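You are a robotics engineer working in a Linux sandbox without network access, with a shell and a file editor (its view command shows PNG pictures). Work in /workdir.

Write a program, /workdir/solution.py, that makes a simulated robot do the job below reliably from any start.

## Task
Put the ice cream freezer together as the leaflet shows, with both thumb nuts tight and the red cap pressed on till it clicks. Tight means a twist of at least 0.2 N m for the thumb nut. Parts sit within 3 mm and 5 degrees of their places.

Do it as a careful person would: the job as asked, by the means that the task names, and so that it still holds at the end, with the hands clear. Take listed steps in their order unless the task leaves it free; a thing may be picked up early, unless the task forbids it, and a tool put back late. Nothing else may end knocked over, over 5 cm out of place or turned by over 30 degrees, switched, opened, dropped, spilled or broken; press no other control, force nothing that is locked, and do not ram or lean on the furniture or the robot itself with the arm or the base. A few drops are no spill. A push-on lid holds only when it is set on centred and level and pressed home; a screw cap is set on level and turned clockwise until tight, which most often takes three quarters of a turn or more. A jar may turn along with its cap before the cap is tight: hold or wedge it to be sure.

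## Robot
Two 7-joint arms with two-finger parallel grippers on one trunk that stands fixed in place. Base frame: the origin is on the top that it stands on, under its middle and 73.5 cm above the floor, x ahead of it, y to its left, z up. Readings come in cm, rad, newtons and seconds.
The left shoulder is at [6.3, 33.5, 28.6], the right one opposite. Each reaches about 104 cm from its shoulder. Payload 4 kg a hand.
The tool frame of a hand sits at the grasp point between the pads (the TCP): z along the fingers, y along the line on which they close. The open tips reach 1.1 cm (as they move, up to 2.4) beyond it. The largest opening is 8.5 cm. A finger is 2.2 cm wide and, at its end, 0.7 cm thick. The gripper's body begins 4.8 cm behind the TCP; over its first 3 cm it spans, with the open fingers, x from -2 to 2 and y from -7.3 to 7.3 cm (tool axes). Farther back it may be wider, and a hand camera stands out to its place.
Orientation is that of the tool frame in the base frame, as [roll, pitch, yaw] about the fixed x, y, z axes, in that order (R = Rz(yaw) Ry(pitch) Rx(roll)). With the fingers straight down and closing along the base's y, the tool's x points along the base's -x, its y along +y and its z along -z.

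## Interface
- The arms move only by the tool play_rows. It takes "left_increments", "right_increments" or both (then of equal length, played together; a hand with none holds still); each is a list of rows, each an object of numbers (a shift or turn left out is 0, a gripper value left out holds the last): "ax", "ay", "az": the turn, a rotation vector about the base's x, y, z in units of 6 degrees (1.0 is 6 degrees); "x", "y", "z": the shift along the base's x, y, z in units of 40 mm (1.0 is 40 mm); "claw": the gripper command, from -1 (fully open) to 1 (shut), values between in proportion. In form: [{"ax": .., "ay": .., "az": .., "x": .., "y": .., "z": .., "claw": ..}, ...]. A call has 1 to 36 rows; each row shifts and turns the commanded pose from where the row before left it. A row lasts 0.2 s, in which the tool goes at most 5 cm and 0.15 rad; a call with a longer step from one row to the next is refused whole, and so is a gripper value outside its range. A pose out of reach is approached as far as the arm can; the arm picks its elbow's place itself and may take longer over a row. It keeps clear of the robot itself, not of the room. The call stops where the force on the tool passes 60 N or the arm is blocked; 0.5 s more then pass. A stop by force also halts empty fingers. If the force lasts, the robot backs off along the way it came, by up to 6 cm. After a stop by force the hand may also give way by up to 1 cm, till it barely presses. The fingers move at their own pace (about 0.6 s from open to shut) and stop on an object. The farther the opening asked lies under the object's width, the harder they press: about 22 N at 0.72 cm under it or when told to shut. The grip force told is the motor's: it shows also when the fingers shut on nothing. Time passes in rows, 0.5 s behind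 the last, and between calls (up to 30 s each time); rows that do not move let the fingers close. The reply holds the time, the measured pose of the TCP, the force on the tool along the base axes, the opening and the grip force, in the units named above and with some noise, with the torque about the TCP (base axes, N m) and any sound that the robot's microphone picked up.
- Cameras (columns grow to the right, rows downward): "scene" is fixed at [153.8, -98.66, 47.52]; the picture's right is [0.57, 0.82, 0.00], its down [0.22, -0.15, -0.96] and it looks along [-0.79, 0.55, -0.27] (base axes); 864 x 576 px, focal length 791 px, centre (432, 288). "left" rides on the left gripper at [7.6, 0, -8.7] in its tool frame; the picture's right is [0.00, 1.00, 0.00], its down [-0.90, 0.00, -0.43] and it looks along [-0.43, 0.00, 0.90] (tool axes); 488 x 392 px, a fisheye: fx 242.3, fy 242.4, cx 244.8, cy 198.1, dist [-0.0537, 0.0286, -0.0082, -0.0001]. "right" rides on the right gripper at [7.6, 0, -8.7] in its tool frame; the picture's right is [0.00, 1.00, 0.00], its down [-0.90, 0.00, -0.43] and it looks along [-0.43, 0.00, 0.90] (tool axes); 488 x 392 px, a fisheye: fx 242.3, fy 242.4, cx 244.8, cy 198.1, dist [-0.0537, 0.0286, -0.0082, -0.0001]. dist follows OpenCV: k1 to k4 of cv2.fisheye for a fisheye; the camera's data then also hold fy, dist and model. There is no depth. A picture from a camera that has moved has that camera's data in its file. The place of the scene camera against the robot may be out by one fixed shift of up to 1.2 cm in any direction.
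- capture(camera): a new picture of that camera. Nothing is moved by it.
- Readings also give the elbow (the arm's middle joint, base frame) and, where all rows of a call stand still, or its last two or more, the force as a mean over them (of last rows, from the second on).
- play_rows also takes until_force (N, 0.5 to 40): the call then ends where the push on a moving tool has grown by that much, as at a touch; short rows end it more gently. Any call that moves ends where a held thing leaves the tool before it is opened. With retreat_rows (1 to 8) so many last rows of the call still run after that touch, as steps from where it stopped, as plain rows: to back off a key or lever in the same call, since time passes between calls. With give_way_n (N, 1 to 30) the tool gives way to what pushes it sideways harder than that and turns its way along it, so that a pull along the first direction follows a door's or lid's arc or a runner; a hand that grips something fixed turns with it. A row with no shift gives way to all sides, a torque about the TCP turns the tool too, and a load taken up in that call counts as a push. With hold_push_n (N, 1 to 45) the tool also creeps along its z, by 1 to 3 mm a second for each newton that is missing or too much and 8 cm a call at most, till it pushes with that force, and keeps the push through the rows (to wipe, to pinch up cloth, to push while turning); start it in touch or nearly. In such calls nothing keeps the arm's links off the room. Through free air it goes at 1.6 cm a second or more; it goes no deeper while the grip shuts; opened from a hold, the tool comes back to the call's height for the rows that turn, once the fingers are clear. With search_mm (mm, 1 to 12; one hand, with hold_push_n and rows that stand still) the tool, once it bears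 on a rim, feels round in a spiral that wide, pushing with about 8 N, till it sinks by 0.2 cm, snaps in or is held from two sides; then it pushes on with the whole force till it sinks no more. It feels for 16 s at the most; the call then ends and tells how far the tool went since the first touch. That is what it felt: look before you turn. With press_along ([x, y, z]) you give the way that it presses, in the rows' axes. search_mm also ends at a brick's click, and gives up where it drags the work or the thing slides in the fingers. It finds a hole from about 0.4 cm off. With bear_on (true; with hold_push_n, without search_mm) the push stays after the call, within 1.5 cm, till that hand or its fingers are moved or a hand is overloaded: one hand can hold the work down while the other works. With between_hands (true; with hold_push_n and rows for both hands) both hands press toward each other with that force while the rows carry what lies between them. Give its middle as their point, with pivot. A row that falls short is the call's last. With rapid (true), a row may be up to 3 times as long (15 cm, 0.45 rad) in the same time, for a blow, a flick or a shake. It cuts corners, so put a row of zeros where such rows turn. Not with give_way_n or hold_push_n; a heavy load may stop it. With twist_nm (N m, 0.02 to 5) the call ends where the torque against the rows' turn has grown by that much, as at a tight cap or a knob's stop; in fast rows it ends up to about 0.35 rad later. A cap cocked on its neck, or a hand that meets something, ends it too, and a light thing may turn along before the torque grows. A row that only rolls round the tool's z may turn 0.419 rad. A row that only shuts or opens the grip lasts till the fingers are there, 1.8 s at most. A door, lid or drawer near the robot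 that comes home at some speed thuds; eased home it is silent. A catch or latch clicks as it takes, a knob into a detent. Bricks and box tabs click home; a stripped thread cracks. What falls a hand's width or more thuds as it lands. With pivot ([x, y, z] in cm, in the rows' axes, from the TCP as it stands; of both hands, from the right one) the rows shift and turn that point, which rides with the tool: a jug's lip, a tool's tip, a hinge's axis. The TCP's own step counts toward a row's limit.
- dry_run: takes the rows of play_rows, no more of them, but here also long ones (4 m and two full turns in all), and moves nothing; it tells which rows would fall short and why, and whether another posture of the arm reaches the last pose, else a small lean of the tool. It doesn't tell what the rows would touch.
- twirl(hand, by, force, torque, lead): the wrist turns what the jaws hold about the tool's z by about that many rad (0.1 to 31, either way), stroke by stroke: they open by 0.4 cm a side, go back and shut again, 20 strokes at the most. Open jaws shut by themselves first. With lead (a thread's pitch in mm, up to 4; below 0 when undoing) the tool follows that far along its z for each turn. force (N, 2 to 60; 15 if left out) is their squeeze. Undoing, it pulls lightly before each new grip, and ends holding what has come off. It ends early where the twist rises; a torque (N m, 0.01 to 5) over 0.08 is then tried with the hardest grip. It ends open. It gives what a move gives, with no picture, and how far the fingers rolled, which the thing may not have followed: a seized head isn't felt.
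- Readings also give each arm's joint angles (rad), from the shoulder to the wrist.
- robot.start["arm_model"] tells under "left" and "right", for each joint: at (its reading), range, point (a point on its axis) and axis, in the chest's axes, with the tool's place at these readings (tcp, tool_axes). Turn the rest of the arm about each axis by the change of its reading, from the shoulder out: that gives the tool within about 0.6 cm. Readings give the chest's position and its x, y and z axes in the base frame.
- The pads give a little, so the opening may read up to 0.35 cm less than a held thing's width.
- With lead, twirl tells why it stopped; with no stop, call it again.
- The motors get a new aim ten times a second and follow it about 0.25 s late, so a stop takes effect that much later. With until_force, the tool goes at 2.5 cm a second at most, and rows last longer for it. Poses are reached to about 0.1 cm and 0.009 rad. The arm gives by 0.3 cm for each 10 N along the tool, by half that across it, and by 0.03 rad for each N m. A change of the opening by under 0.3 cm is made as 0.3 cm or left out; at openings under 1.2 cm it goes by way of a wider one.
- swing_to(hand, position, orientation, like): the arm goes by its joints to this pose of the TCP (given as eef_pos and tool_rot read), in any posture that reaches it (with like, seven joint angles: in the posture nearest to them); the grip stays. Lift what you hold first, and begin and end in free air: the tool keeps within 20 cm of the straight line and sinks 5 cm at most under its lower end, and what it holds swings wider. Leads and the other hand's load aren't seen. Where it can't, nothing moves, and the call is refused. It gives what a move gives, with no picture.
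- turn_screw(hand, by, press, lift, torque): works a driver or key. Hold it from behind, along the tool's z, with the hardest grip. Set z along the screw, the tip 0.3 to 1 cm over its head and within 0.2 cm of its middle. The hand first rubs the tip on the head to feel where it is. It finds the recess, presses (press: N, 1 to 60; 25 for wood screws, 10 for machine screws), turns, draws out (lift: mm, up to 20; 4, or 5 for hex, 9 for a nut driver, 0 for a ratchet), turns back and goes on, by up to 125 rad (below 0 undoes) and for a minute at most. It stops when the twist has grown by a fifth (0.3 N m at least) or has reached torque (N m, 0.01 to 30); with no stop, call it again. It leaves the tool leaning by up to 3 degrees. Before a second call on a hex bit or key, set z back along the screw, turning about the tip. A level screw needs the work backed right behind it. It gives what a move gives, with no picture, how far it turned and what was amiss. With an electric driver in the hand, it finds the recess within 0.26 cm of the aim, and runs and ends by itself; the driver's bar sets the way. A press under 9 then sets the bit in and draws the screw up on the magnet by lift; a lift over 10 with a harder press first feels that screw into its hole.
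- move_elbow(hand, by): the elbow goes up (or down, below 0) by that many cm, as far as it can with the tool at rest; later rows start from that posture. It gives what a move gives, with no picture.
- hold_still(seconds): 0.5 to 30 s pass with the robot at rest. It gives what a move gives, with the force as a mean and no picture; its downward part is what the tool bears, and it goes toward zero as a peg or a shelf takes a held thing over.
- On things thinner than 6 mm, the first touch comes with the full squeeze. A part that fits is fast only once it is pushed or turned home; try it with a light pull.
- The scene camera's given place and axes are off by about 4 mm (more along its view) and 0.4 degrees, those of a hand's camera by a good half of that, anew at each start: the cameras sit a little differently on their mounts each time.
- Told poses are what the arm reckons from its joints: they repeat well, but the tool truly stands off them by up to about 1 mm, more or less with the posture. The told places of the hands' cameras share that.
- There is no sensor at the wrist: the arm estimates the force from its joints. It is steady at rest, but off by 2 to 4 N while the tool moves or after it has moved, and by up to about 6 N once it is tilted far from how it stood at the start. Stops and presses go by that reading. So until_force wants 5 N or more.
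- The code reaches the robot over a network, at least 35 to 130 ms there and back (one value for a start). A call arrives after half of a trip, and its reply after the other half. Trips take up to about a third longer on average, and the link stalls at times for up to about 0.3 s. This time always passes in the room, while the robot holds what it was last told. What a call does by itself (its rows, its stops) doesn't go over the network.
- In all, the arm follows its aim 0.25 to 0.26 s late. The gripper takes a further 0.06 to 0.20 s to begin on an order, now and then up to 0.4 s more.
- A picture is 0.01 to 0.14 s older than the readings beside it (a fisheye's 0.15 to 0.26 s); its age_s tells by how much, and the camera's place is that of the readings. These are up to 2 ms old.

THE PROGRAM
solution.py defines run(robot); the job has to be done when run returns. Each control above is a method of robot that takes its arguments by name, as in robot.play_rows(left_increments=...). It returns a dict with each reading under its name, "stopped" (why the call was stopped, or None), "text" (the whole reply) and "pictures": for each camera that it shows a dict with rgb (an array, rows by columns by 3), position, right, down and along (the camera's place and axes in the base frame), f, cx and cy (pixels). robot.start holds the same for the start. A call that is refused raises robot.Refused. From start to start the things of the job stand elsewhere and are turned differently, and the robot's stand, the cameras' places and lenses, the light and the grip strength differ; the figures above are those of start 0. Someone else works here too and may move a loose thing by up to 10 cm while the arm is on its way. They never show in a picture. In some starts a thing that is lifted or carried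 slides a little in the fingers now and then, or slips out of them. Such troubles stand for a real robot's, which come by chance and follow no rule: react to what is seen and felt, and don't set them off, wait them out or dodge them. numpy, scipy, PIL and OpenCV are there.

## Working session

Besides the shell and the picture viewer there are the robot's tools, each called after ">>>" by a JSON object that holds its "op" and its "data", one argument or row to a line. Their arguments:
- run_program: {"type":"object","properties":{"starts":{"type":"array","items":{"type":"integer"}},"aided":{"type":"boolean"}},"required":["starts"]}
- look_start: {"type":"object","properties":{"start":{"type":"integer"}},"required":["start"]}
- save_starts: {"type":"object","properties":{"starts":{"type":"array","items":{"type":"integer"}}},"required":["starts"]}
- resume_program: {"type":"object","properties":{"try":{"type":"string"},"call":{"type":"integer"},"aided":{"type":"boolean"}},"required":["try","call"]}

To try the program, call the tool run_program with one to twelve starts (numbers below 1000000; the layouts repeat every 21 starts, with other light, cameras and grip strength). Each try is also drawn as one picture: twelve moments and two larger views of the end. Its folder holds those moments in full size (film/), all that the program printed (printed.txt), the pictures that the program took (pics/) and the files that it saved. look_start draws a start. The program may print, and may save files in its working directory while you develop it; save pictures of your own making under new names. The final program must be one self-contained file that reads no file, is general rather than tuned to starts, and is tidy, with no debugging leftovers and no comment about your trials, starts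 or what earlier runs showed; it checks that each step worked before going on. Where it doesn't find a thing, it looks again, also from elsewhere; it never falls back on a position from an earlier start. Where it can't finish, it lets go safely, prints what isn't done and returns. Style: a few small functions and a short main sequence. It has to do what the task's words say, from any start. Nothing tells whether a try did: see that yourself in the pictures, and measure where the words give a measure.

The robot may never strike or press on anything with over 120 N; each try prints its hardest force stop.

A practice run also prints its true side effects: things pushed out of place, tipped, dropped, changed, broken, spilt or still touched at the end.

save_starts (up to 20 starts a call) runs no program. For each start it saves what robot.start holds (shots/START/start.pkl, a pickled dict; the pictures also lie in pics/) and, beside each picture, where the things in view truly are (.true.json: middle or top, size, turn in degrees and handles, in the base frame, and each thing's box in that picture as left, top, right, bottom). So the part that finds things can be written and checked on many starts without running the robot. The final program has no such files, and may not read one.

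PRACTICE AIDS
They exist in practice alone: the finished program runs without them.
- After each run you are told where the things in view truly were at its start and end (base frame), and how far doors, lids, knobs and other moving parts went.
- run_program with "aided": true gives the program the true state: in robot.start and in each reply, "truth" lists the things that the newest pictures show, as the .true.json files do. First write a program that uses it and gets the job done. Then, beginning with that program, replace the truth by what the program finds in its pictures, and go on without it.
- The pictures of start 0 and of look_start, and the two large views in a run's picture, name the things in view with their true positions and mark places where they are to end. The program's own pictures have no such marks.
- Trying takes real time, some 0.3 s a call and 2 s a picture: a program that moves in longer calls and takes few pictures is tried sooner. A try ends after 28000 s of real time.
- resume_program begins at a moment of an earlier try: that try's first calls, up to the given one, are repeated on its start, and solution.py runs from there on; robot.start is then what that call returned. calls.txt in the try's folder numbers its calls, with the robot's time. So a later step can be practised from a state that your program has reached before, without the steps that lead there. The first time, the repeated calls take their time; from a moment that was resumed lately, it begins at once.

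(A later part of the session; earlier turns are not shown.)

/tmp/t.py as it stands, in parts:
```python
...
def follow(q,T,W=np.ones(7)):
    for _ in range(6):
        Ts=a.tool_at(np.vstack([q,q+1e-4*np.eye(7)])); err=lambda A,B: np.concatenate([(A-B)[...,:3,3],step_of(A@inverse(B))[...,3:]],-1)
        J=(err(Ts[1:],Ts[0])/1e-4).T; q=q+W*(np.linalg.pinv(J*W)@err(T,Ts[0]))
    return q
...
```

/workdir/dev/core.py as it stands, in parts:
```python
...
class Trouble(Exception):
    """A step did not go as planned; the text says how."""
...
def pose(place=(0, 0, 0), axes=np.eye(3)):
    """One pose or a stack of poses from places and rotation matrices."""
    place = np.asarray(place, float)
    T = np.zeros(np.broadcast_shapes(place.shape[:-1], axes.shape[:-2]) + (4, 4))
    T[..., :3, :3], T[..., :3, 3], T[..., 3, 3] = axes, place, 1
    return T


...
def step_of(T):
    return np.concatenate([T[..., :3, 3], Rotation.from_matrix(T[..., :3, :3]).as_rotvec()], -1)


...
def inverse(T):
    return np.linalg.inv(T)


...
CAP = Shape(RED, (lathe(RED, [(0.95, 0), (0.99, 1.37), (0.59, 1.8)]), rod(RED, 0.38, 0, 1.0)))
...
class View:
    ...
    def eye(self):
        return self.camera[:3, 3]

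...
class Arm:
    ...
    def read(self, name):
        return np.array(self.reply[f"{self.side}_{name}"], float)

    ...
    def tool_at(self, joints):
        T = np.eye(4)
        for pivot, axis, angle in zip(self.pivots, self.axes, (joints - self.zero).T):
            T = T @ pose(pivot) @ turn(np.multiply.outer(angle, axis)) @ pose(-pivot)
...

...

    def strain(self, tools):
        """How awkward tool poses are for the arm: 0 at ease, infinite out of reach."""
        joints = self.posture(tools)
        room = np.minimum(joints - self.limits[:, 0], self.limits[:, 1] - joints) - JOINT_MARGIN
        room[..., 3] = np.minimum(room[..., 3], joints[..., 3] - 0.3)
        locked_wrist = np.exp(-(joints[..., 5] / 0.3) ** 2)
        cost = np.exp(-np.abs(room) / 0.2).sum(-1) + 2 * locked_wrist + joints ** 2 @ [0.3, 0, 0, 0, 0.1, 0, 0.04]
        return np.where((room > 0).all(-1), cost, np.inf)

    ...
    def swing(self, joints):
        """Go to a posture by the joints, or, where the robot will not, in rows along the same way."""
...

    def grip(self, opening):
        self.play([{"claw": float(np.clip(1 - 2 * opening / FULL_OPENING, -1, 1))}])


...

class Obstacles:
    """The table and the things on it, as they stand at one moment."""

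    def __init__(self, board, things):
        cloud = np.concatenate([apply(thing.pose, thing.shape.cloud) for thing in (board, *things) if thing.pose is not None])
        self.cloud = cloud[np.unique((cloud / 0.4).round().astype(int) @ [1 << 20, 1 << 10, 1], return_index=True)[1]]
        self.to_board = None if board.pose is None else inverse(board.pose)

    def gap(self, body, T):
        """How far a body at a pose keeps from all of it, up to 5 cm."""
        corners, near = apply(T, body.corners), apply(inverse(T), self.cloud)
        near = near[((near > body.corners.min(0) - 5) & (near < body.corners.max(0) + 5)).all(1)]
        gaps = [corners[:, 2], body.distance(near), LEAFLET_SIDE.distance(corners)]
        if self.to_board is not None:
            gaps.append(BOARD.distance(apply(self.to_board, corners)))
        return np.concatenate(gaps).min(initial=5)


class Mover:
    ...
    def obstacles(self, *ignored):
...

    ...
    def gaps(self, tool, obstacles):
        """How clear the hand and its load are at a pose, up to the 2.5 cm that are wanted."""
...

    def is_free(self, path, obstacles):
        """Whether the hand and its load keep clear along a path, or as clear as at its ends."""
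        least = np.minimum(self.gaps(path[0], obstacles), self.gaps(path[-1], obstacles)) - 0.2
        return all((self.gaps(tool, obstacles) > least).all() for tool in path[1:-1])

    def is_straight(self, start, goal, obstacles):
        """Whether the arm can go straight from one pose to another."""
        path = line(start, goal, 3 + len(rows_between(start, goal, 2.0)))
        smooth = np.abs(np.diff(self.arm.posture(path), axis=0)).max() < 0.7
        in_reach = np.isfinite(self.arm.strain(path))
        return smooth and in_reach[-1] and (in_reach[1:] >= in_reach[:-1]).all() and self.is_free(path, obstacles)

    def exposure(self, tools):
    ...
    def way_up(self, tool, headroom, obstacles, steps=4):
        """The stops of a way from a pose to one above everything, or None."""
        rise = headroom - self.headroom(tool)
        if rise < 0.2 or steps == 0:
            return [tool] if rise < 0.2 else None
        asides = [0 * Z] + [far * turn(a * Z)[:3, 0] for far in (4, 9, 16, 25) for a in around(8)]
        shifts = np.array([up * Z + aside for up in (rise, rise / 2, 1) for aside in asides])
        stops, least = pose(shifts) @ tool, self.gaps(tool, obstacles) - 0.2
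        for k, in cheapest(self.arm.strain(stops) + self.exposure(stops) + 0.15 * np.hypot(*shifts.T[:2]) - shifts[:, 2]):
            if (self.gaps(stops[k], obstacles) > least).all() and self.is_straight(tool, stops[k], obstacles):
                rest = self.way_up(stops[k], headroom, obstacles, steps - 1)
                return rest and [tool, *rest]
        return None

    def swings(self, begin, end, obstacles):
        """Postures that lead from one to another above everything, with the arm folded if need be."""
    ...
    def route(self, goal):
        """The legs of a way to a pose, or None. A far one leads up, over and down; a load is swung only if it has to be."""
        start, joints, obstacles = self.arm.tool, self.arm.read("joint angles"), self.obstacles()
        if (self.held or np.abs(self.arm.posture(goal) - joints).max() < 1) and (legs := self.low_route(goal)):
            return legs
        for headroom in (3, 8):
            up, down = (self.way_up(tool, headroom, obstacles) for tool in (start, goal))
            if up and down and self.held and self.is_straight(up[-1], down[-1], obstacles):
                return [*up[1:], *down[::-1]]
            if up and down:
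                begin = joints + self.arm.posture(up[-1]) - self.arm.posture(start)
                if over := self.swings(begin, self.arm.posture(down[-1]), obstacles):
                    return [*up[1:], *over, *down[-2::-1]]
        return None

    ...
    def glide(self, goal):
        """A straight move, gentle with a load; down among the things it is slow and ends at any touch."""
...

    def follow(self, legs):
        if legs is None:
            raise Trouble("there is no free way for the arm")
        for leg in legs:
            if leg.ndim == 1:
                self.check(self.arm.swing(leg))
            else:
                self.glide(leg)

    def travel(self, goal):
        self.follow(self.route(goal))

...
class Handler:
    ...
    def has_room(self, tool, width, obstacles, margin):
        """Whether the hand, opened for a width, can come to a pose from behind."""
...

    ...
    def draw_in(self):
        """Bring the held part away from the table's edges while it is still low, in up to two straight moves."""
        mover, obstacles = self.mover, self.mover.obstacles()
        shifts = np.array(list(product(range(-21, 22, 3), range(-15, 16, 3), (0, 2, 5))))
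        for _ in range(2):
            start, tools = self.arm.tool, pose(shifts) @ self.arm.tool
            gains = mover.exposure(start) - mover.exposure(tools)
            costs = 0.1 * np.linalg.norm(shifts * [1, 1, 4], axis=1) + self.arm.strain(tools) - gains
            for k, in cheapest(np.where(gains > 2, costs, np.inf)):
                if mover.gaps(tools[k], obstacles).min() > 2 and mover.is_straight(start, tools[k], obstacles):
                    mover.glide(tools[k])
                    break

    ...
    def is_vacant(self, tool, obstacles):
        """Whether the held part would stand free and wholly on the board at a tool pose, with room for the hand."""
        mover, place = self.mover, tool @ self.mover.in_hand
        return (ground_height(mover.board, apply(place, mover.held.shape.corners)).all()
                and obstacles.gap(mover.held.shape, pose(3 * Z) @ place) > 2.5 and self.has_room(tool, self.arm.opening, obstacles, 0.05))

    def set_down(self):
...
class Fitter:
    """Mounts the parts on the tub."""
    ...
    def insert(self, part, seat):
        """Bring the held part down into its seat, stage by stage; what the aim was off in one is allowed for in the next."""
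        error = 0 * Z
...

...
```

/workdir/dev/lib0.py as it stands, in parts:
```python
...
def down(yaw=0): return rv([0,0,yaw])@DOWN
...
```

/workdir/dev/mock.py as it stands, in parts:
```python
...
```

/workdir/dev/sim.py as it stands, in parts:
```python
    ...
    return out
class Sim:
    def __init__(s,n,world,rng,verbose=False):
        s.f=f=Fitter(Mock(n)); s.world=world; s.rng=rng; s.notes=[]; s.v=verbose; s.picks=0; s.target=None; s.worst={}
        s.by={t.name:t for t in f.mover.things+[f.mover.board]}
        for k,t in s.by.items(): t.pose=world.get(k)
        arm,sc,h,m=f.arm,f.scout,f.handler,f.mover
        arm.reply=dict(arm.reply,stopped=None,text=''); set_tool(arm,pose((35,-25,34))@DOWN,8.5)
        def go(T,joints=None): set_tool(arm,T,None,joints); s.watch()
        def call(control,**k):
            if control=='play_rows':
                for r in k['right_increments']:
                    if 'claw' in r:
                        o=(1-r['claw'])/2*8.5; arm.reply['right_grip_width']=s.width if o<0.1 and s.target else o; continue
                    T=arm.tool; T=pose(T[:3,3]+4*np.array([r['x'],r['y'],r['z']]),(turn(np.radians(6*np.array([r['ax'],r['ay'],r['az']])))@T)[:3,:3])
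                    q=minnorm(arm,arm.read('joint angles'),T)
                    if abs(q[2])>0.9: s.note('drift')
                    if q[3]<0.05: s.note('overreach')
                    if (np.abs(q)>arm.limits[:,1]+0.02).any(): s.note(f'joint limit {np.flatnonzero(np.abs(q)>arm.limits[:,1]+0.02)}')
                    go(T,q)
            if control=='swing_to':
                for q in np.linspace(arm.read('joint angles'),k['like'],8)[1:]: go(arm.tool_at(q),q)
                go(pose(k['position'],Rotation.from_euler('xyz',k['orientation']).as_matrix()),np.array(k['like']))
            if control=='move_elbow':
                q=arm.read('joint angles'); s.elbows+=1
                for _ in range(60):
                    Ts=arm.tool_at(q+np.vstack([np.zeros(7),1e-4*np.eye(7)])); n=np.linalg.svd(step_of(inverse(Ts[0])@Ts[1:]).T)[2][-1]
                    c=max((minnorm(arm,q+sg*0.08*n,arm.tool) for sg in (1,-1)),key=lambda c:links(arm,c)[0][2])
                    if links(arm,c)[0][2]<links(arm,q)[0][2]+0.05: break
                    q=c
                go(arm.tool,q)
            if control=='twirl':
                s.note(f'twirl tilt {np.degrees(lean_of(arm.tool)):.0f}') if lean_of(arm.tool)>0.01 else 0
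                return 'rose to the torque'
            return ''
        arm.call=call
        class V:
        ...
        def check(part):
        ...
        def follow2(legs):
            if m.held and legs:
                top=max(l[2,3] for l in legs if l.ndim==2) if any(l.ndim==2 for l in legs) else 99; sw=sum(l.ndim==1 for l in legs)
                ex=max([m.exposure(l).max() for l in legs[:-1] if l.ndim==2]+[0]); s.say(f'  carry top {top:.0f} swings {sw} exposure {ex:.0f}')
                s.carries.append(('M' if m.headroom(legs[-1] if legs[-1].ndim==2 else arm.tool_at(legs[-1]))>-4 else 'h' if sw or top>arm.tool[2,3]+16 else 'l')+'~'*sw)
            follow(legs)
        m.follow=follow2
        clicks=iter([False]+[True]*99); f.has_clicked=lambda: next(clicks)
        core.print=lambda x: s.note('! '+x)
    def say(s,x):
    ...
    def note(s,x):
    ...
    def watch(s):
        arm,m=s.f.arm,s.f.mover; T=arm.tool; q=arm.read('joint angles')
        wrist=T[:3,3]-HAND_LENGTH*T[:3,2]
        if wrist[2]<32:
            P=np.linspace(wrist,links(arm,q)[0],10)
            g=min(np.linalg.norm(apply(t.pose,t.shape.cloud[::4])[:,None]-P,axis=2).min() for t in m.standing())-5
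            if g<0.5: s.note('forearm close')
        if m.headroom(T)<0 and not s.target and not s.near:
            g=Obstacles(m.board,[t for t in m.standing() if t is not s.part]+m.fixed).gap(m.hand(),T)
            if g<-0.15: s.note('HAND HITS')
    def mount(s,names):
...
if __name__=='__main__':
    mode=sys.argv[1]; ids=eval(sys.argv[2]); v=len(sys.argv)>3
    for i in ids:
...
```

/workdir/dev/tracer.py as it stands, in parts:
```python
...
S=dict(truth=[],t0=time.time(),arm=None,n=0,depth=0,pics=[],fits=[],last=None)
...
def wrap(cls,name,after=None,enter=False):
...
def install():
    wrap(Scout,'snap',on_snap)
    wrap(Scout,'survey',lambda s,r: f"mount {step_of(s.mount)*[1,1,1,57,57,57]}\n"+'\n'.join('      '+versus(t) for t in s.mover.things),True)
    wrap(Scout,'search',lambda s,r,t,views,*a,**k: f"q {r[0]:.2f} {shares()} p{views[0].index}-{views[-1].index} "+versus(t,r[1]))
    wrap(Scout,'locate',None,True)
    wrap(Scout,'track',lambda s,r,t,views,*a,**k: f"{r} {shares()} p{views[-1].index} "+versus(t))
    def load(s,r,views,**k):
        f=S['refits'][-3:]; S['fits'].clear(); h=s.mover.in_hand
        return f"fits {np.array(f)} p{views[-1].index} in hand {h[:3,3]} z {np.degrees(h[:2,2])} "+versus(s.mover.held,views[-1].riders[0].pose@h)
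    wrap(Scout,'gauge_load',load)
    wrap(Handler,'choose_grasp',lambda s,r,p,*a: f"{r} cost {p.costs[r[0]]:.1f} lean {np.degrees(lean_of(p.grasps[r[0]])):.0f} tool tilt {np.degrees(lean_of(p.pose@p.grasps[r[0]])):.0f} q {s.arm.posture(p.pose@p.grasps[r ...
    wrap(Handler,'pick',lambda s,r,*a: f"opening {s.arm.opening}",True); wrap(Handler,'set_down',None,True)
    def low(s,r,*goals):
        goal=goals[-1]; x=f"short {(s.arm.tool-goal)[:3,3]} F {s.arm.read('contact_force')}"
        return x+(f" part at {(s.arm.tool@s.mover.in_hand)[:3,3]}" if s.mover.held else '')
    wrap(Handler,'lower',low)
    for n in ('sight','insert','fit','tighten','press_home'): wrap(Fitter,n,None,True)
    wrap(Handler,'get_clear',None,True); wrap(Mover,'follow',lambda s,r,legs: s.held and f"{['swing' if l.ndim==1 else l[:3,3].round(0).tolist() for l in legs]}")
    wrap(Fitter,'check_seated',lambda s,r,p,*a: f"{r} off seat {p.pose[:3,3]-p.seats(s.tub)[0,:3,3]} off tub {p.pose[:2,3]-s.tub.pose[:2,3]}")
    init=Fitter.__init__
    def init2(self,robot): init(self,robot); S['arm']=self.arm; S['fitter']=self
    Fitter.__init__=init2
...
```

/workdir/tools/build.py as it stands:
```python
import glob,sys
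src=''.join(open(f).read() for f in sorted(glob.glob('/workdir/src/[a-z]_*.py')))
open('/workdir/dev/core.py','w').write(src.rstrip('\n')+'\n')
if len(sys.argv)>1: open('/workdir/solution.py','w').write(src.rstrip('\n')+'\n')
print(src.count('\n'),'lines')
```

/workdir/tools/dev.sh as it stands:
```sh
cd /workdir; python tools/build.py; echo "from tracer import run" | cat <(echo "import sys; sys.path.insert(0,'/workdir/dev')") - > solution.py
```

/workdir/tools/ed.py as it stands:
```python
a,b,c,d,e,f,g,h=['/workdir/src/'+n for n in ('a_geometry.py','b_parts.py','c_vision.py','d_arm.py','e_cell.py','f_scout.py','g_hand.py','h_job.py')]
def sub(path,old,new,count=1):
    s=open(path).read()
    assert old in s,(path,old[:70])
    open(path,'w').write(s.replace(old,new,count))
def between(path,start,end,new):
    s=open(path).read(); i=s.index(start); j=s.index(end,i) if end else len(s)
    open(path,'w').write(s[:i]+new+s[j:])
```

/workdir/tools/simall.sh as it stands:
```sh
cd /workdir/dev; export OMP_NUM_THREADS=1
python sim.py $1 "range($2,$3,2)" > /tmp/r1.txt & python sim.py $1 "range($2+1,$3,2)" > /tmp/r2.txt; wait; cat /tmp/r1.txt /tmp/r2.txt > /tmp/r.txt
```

```bash
cd /workdir && python - <<'E'
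import sys; sys.path.insert(0,'tools')
from ed import *
sub(d,'''    def strain(self, tools):''','''    def drift(self, path):
        """How far the joints stray from those postures along a straight move, in which they move as little as they can."""
        postures = self.posture(path)
        joints, most = postures[0], 0
        for tool, posture in zip(path[1:], postures[1:]):
            nudged = self.tool_at(joints + 1e-4 * np.eye(8, 7, -1))
            steps = step_of(inverse(nudged[0]) @ np.array([*nudged[1:], tool]))
            joints = joints + 1e-4 * np.linalg.pinv(steps[:7].T) @ steps[7]
            most = max(most, np.abs(joints - posture).max())
        return most

    def strain(self, tools):''')
sub(d,'''    def grip(self, opening):''','''    def raise_elbow(self):
        """Bring the elbow back up if it has swung aside."""
        return self.call("move_elbow", hand=self.side, by=40) if abs(self.read("joint angles")[2]) > 0.35 else ""

    def grip(self, opening):''')
sub(e,'''        smooth = np.abs(np.diff(self.arm.posture(path), axis=0)).max() < 0.7
        in_reach = np.isfinite(self.arm.strain(path))
        return smooth and in_reach[-1] and (in_reach[1:] >= in_reach[:-1]).all() and self.is_free(path, obstacles)
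''','''        in_reach = np.isfinite(self.arm.strain(path))
        return in_reach[-1] and (in_reach[1:] >= in_reach[:-1]).all() and self.arm.drift(path) < 0.8 and self.is_free(path, obstacles)
''')
sub(e,'''            if up and down:
                begin = joints + self.arm.posture(up[-1]) - self.arm.posture(start)
                if over := self.swings(begin, self.arm.posture(down[-1]), obstacles):
                    return [*up[1:], *over, *down[-2::-1]]
''','''            if up and down and self.swings(self.arm.posture(up[-1]) if up[1:] else joints, self.arm.posture(down[-1]), obstacles):
                return [*up[1:], self.arm.posture(down[-1]), *down[-2::-1]]
''')
between(e,"    def follow(self, legs):","    def travel",'''    def follow(self, legs):
        """Go straight to each leg that is a pose, and swing to each that is a posture."""
        for leg in some_way(legs):
            if leg.ndim == 1:
                for joints in some_way(self.swings(self.arm.read("joint angles"), leg, self.obstacles())):
                    self.check(self.arm.swing(joints))
            else:
                self.glide(leg)
                self.check(self.arm.raise_elbow())

''')
sub(e,'''class Obstacles:''','''def some_way(legs):
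    if legs is None:
        raise Trouble("there is no free way for the arm")
    return legs


class Obstacles:''')
sub(g,"                    mover.glide(tools[k])\n","                    mover.follow([tools[k]])\n")
sub(g,'''                and obstacles.gap(mover.held.shape, pose(3 * Z) @ place) > 2.5 and self.has_room(tool, self.arm.opening, obstacles, 0.05))''',
'''                and obstacles.gap(mover.held.shape, pose(3 * Z) @ place) > 2.5
                and all(self.has_room(pose(rise * Z) @ tool, self.arm.opening, obstacles, 0.05 + rise / 2) for rise in (4, 2, 0)))''')
p='/workdir/dev/sim.py'
sub(p,"and not s.near:","and not (s.part.shape is CAP and np.linalg.norm((T[:3,3]-s.f.tub.centre)[:2])<2):")
E
python tools/build.py; timeout 570 bash tools/simall.sh whole 0 21; sort -n /tmp/r.txt | cut -c1-400
```

```text
1479 lines
0 can:M das:lM lid:lllM bri:lM fir:lM sec:lM cra:llhlllM red:llM elbows 7 20s
1 can:lM das:llh~lM lid:lllM bri:M fir:llM sec:llM cra:lM red:lM elbows 15 17s
2 can:M das:llh~h~lM['! dasher: there is no free way for the arm; trying again'] lid:llM bri:hllM fir:llh~lM sec:lM cra:lM red:lM elbows 12 25s
3 can:lM das:lhlM['joint limit [5 6]'] lid:llM bri:M fir:lM sec:llllM cra:lM red:lM['HAND HITS'] elbows 7 16s
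4 can:llM das:lM lid:lllM bri:M fir:lhlM sec:lM cra:lllM red:lM elbows 6 16s
5 can:M das:lM lid:lllM bri:M fir:llM['twirl tilt 4'] sec:lM cra:lllM red:lM elbows 9 23s
6 can:M das:lM lid:lM bri:lM fir:lM sec:llM cra:lh~h~lllM red:lM elbows 19 18s
7 can:M das:lM lid:lM bri:lM fir:lM sec:llM cra:lM['HAND HITS'] red:lM elbows 5 9s
8 can:M das:lM lid:lllM bri:lh~lM fir:lM sec:M cra:lM red:lM elbows 11 15s
9 can:M das:lM lid:lM bri:lM fir:lM sec:lM cra:lM['HAND HITS'] red:lM elbows 10 10s
10 can:lM das:lM lid:llllM bri:lM fir:lM sec:lM cra:lh~lM red:llM['HAND HITS'] elbows 5 18s
11 can:M das:lM lid:lM bri:lhM fir:M sec:lM cra:lM red:llM elbows 15 14s
12 can:M das:lM lid:lllM bri:M fir:lM sec:llM cra:lM red:lM elbows 5 10s
13 can:M das:lM lid:lM bri:M fir:llM sec:llM cra:lllM red:lM elbows 11 12s
14 can:M das:lM lid:lM bri:lhlM fir:lM sec:lM cra:lM red:lM elbows 9 14s
15 can:M das:lM lid:lM bri:M fir:lM sec:lM cra:lh~lM red:lM['HAND HITS'] elbows 11 17s
16 can:M das:lM lid:lM bri:lh~M fir:lM sec:M cra:lhM red:lM elbows 9 24s
17 can:M das:lM lid:lllM bri:lM fir:lM sec:lM cra:lh~lM red:llM elbows 6 14s
18 can:M das:lM lid:lM bri:M fir:lM sec:lM cra:lhlM red:lM elbows 12 17s
19 can:M das:llllM['drift', 'joint limit [6]'] lid:llllM bri:lM fir:lM sec:lM cra:llllM red:lM elbows 15 17s
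20 can:lM das:llllM lid:lllM bri:lM fir:lM sec:lM cra:lM['HAND HITS'] red:lM elbows 5 14s
```

```bash
cd /workdir && python - <<'E'
import sys; sys.path.insert(0,'tools')
from ed import *
between(d,"    def drift(self, path):","    def strain",'''    def keeps_posture(self, path):
        """Whether the joints stay near those postures along a straight move, in which they move as little as they can."""
        postures = self.posture(path)
        joints = self.read("joint angles") if np.allclose(path[0], self.tool) else postures[0]
        for tool, posture in zip(path[1:], postures[1:]):
            nudged = self.tool_at(joints + 1e-4 * np.eye(8, 7, -1))
            steps = step_of(inverse(nudged[0]) @ np.array([*nudged[1:], tool]))
            joints = joints + 1e-4 * np.linalg.pinv(steps[:7].T) @ steps[7]
            if np.abs(joints - posture).max() > 0.8 or (joints != joints.clip(*self.limits.T)).any():
                return False
        return True

''')
sub(d,"[2]) > 0.35 else","[2]) > 0.25 else")
sub(e,'''        return in_reach[-1] and (in_reach[1:] >= in_reach[:-1]).all() and self.arm.drift(path) < 0.8 and self.is_free(path, obstacles)
''','''        stays_in_reach = in_reach[-1] and (in_reach[1:] >= in_reach[:-1]).all()
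        return stays_in_reach and self.arm.keeps_posture(path) and self.is_free(path, obstacles)
''')
p='/workdir/dev/sim.py'
sub(p,"if g<-0.15: s.note('HAND HITS')","if g<-0.15 and not any('HITS' in x for x in s.notes): s.note(f'HAND HITS {g:.1f} at {(T[:3,3]-s.f.tub.centre).round(0)} '+where())")
sub(p,"s.note('drift')","s.note('drift '+where())")
sub(p,"arm.limits[:,1]+0.02)}')","arm.limits[:,1]+0.02)} '+where())")
sub(p,"class Sim:","""def where():
    return '/'.join(f.name for f in traceback.extract_stack() if f.filename.endswith('core.py') and f.name not in ('fit','put_on','play','move','glide','follow'))
class Sim:""")
sub(p,"core.print=lambda x: s.note('! '+x)","core.print=lambda x: s.note('! '+x[:45]+' '+'/'.join(f.name for f in traceback.extract_tb(sys.exc_info()[2]) if f.filename.endswith('core.py'))[11:])")
E
python tools/build.py; cd dev; export OMP_NUM_THREADS=1; (timeout 500 python sim.py whole "[2,3,7,9]" > /tmp/a.txt & timeout 500 python sim.py whole "[19,10,15,20]" > /tmp/b.txt; wait); cut -c1-600 /tmp/a.txt /tmp/b.txt
```

```text
1481 lines
2 can:M das:llh~h~lM['! dasher: there is no free way for the arm; try set_down/follow/some_way'] lid:llM bri:hllM fir:llh~lM sec:lM cra:lM red:lM elbows 31 26s
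3 can:lM das:lh~lM lid:llM bri:M fir:lM sec:llllM cra:lM red:lM['HAND HITS -0.3 at [-0. -3. 15.] sight'] elbows 11 18s
7 can:M das:lM lid:lM bri:lM fir:lM sec:llM cra:lM['HAND HITS -0.2 at [ 0. -0. 11.] insert/feel_down/lower'] red:lM elbows 16 9s
9 can:M das:lM lid:lM bri:lM fir:lM sec:lM cra:lM['HAND HITS -0.2 at [-0.  0. 11.] insert/feel_down/lower'] red:lM elbows 28 11s
19 can:M das:llllM['drift set_down', 'joint limit [6] set_down'] lid:llllM bri:lM fir:lM sec:lM cra:llllM red:lM elbows 23 17s
10 can:lM das:lM lid:llllM bri:lM fir:lM sec:lM cra:lh~lM red:llM['HAND HITS -0.2 at [ 3.  1. 15.] sight'] elbows 11 18s
15 can:M das:lM lid:lM bri:M fir:lM sec:lM cra:lh~lM red:lM['HAND HITS -0.3 at [-3. -1. 15.] sight'] elbows 20 18s
20 can:lM das:llllM lid:lllM bri:lM fir:lM sec:lM cra:lM['HAND HITS -0.2 at [-0.  0. 11.] insert/feel_down/lower'] red:lM elbows 17 14s
```

```bash
cd /workdir && python - <<'E'
import sys; sys.path.insert(0,'tools')
from ed import *
between(e,"    def is_free(self, path, obstacles):","    def is_straight",'''    def is_free(self, path, obstacles):
        """Whether the hand and its load keep clear along a path, or as clear as at its ends; its goal must not be cramped."""
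        least = np.minimum(self.gaps(path[0], obstacles), self.gaps(path[-1], obstacles).clip(0.7)) - 0.2
        return all((self.gaps(tool, obstacles) > least).all() for tool in path[:0:-1])

''')
sub(e,'''        stops, least = pose(shifts) @ tool, self.gaps(tool, obstacles) - 0.2
''','''        stops, least = pose(shifts) @ tool, self.gaps(tool, obstacles) - 0.2
''')
p='/workdir/dev/sim.py'
sub(p,"            return ''\n        arm.call=call","            if s.v=='q': print('        ',control,arm.tool[:3,3].round(0),arm.read('joint angles').round(1),arm.posture(arm.tool).round(1),where())\n            return ''\n        arm.call=call")
sub(p,"v=len(sys.argv)>3","v=sys.argv[3] if len(sys.argv)>3 else False")
E
python tools/build.py; cd dev; export OMP_NUM_THREADS=1; python sim.py whole "[19]" q | grep -A22 -m1 "pick dasher" | cut -c1-170
```

```text
1481 lines
      pick dasher at [ -2. -17.   2.] tilt 100 k 9330 cost 5.4 w 1.08 lean 60 tool 41
         play_rows [ -4. -19.  18.] [ 2.2 -0.1  0.   2.5  0.   0.8  1.7] [ 2.2 -0.1  0.   2.5  0.   0.8  1.7] pick/grip
         play_rows [ -4. -19.  25.] [ 2.2 -0.3  0.   2.3  0.   1.2  1.7] [ 2.2 -0.3  0.   2.3  0.   1.2  1.7] pick/travel
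         swing_to [-10. -14.  26.] [2.5 0.4 0.  1.8 0.2 1.7 0. ] [2.5 0.4 0.  1.8 0.2 1.7 0. ] pick/travel/swing
         play_rows [-10. -14.   8.] [ 2.5  0.7  0.   1.9  0.2  1.2 -0.1] [ 2.5  0.7  0.   1.9  0.2  1.2 -0.1] pick/travel
         play_rows [ -6. -15.   4.] [ 2.5  0.8  0.   2.1  0.3  1.  -0.1] [ 2.5  0.8  0.   2.1  0.3  1.  -0.1] pick
         play_rows [ -5. -15.   3.] [ 2.5  0.8  0.   2.1  0.3  0.9 -0.1] [ 2.5  0.8  0.   2.1  0.3  0.9 -0.1] pick/lower
         play_rows [ -5. -15.   3.] [ 2.5  0.8  0.   2.1  0.3  0.9 -0.1] [ 2.5  0.8  0.   2.1  0.3  0.9 -0.1] pick/grip
         play_rows [ -5. -15.   6.] [ 2.5  0.8  0.   2.1  0.3  1.  -0.1] [ 2.5  0.8  0.   2.1  0.3  1.  -0.1] pick/lift/shift
        carry top 8 swings 0 exposure 0
         play_rows [  7. -18.   8.] [ 2.4  0.6  0.1  2.4  0.4  0.8 -0.1] [ 2.3  0.6  0.   2.4  0.5  0.8 -0.2] pick/draw_in
        carry top 13 swings 0 exposure 0
         play_rows [ 13. -15.  13.] [2.3 0.4 0.2 2.4 0.6 0.9 0.1] [ 2.1  0.4  0.   2.4  0.6  0.9 -0. ] pick/draw_in
        carry top 22 swings 0 exposure 11
         play_rows [ 13. -15.  17.] [2.3 0.3 0.2 2.4 0.5 1.  0.2] [2.1 0.3 0.  2.4 0.6 1.1 0.1] set_down
      drift set_down
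      joint limit [6] set_down
         play_rows [25. -9. 22.] [ 0.8  0.8  0.7  1.6 -0.7  2.   3.1] [ 0.4  0.7  0.   1.6 -0.5  1.7  2.8] set_down
         move_elbow [25. -9. 22.] [ 0.5  0.7  0.1  1.6 -0.5  1.8  2.8] [ 0.4  0.7  0.   1.6 -0.5  1.7  2.8] set_down/raise_elbow
         play_rows [25. -9. 18.] [ 0.5  0.8  0.1  1.6 -0.5  1.7  2.9] [ 0.4  0.8  0.   1.6 -0.5  1.7  2.8] set_down
         play_rows [25. -9. 14.] [ 0.5  0.9  0.1  1.6 -0.5  1.6  2.9] [ 0.4  0.9  0.   1.6 -0.5  1.6  2.8] set_down/lower
         play_rows [25. -9. 14.] [ 0.5  0.9  0.1  1.6 -0.5  1.6  2.9] [ 0.4  0.9  0.   1.6 -0.5  1.6  2.8] set_down/release/grip
         play_rows [31. -9. 17.] [ 0.4  0.9  0.1  1.4 -0.5  1.8  2.8] [ 0.4  0.9  0.   1.4 -0.4  1.8  2.8] set_down/releaseException ignored on flushing sys.stdout:
BrokenPipeError: [Errno 32] Broken pipe
```

```bash
cd /workdir && timeout 570 bash tools/simall.sh whole 0 21; sort -n /tmp/r.txt | grep "\[" | cut -c1-400; wc -l /tmp/r.txt
```

```text
2 can:M das:llh~h~lM['! dasher: there is no free way for the arm; try set_down/follow/some_way'] lid:llM bri:hllM fir:llh~lM sec:lM cra:lM red:lM elbows 31 27s
5 can:M das:lM lid:lllM bri:M fir:llM['twirl tilt 4'] sec:lM cra:lllM red:lM elbows 17 23s
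6 can:M das:lM lid:lM bri:lM fir:lM sec:llM cra:lhh~lllM['drift set_down'] red:lM elbows 27 19s
7 can:M das:lM lid:lM bri:lM fir:lM sec:llM cra:lM['HAND HITS -0.2 at [ 0. -0. 11.] insert/feel_down/lower'] red:lM elbows 16 10s
9 can:M das:lM lid:lM bri:lM fir:lM sec:lM cra:lM['HAND HITS -0.2 at [-0.  0. 11.] insert/feel_down/lower'] red:lM elbows 28 10s
19 can:M das:llllM['drift set_down', 'joint limit [6] set_down'] lid:llllM bri:lM fir:lM sec:lM cra:llllM red:lM elbows 23 17s
20 can:lM das:llllM lid:lllM bri:lM fir:lM sec:lM cra:lM['HAND HITS -0.2 at [-0.  0. 11.] insert/feel_down/lower'] red:lM elbows 17 14s
21 /tmp/r.txt
```

```bash
cd /workdir && timeout 3000 bash tools/simall.sh random 0 200; grep -c "^ok" /tmp/r.txt; grep -v "^ok.*\[\] " /tmp/r.txt | cut -c1-260
```

```text
Still running in the background as job /tmp/bash_jobs.1000/850bae2fbf92 (pid 9041).
```

```bash
sleep 200; wc -l /tmp/r1.txt /tmp/r2.txt; cat /tmp/r1.txt /tmp/r2.txt | grep -v "^ok.*\[\] " | cut -c1-240
```

```text
  100 /tmp/r1.txt
   85 /tmp/r2.txt
  185 total
FAIL 14 L14 can at [ 38. -21.   5.] tilt 90  ['! can: there is no way to grip it; trying again choose_grasp'] 166s
ok   66 L3 dasher at [ -1. -21.   9.] tilt 0 llM ['drift sight/travel'] 2s
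FAIL 98 L14 can at [ 31. -23.   5.] tilt 90  ['! can: there is no way to grip it; trying again choose_grasp'] 150s
ok   194 L5 first thumb nut at [ 62. -35.   3.] tilt 90 llllM ['twirl tilt 4'] 5s
FAIL 57 L15 can at [ 32. -10.   5.] tilt 90  ['! can: there is no way to grip it; trying again choose_grasp'] 133s
ok   81 L18 second thumb nut at [ 63. -38.   2.] tilt 71 lllM ['! second thumb nut: there is no place to set it set_down'] 165s
FAIL 91 L7 second thumb nut at [ 43. -27.   3.] tilt 90  ['! second thumb nut: there is no way to grip it; choose_grasp'] 166s
ok   139 L13 bridge at [ 81. -22.   3.] tilt 67 lh~llllM ['! bridge: there is no free way for the arm; try sight/travel'] 8s
FAIL 145 L19 red cap at [35. -3.  1.] tilt 88  ['! red cap: there is no way to grip it; trying a choose_grasp'] 127s
ok   155 L8 dasher at [ 11. -21.   2.] tilt 103 h~lM ['! dasher: there is no free way for the arm; try pick/travel/', '! dasher: there is no place to set it down; try set_down', '! dasher: there is no place to set it down; try ar/set_down']
```

```bash
cd /workdir && sleep 60; cat /tmp/r2.txt | tail -15 | grep -v "^ok.*\[\] " | cut -c1-200; pkill -f sim.py; python - <<'E'
import sys; sys.path.insert(0,'tools')
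from ed import *
p='/workdir/dev/tracer.py'
sub(p,"    init=Fitter.__init__\n","""    def glid(s,r,goal):
        q=s.arm.read('joint angles'); S['drift']=q[2]
        return abs(q[2])>0.6 and f"DRIFT {q} model {s.arm.posture(s.arm.tool)}"
    wrap(Mover,'glide',glid)
    wrap(Arm,'raise_elbow',lambda s,r: abs(s.read('joint angles')[2])>0.3 and f"LEFT {S['drift']:.2f} -> {s.read('joint angles')}")
    init=Fitter.__init__
""")
E
bash tools/dev.sh; rm -rf tmp/src_038; cp -r src tmp/src_038
```

```text
FAIL 171 L3 first thumb nut at [ 58. -27.   3.] tilt 90  ['! first thumb nut: there is no way to grip it;  choose_grasp'] 188s
1481 lines
```

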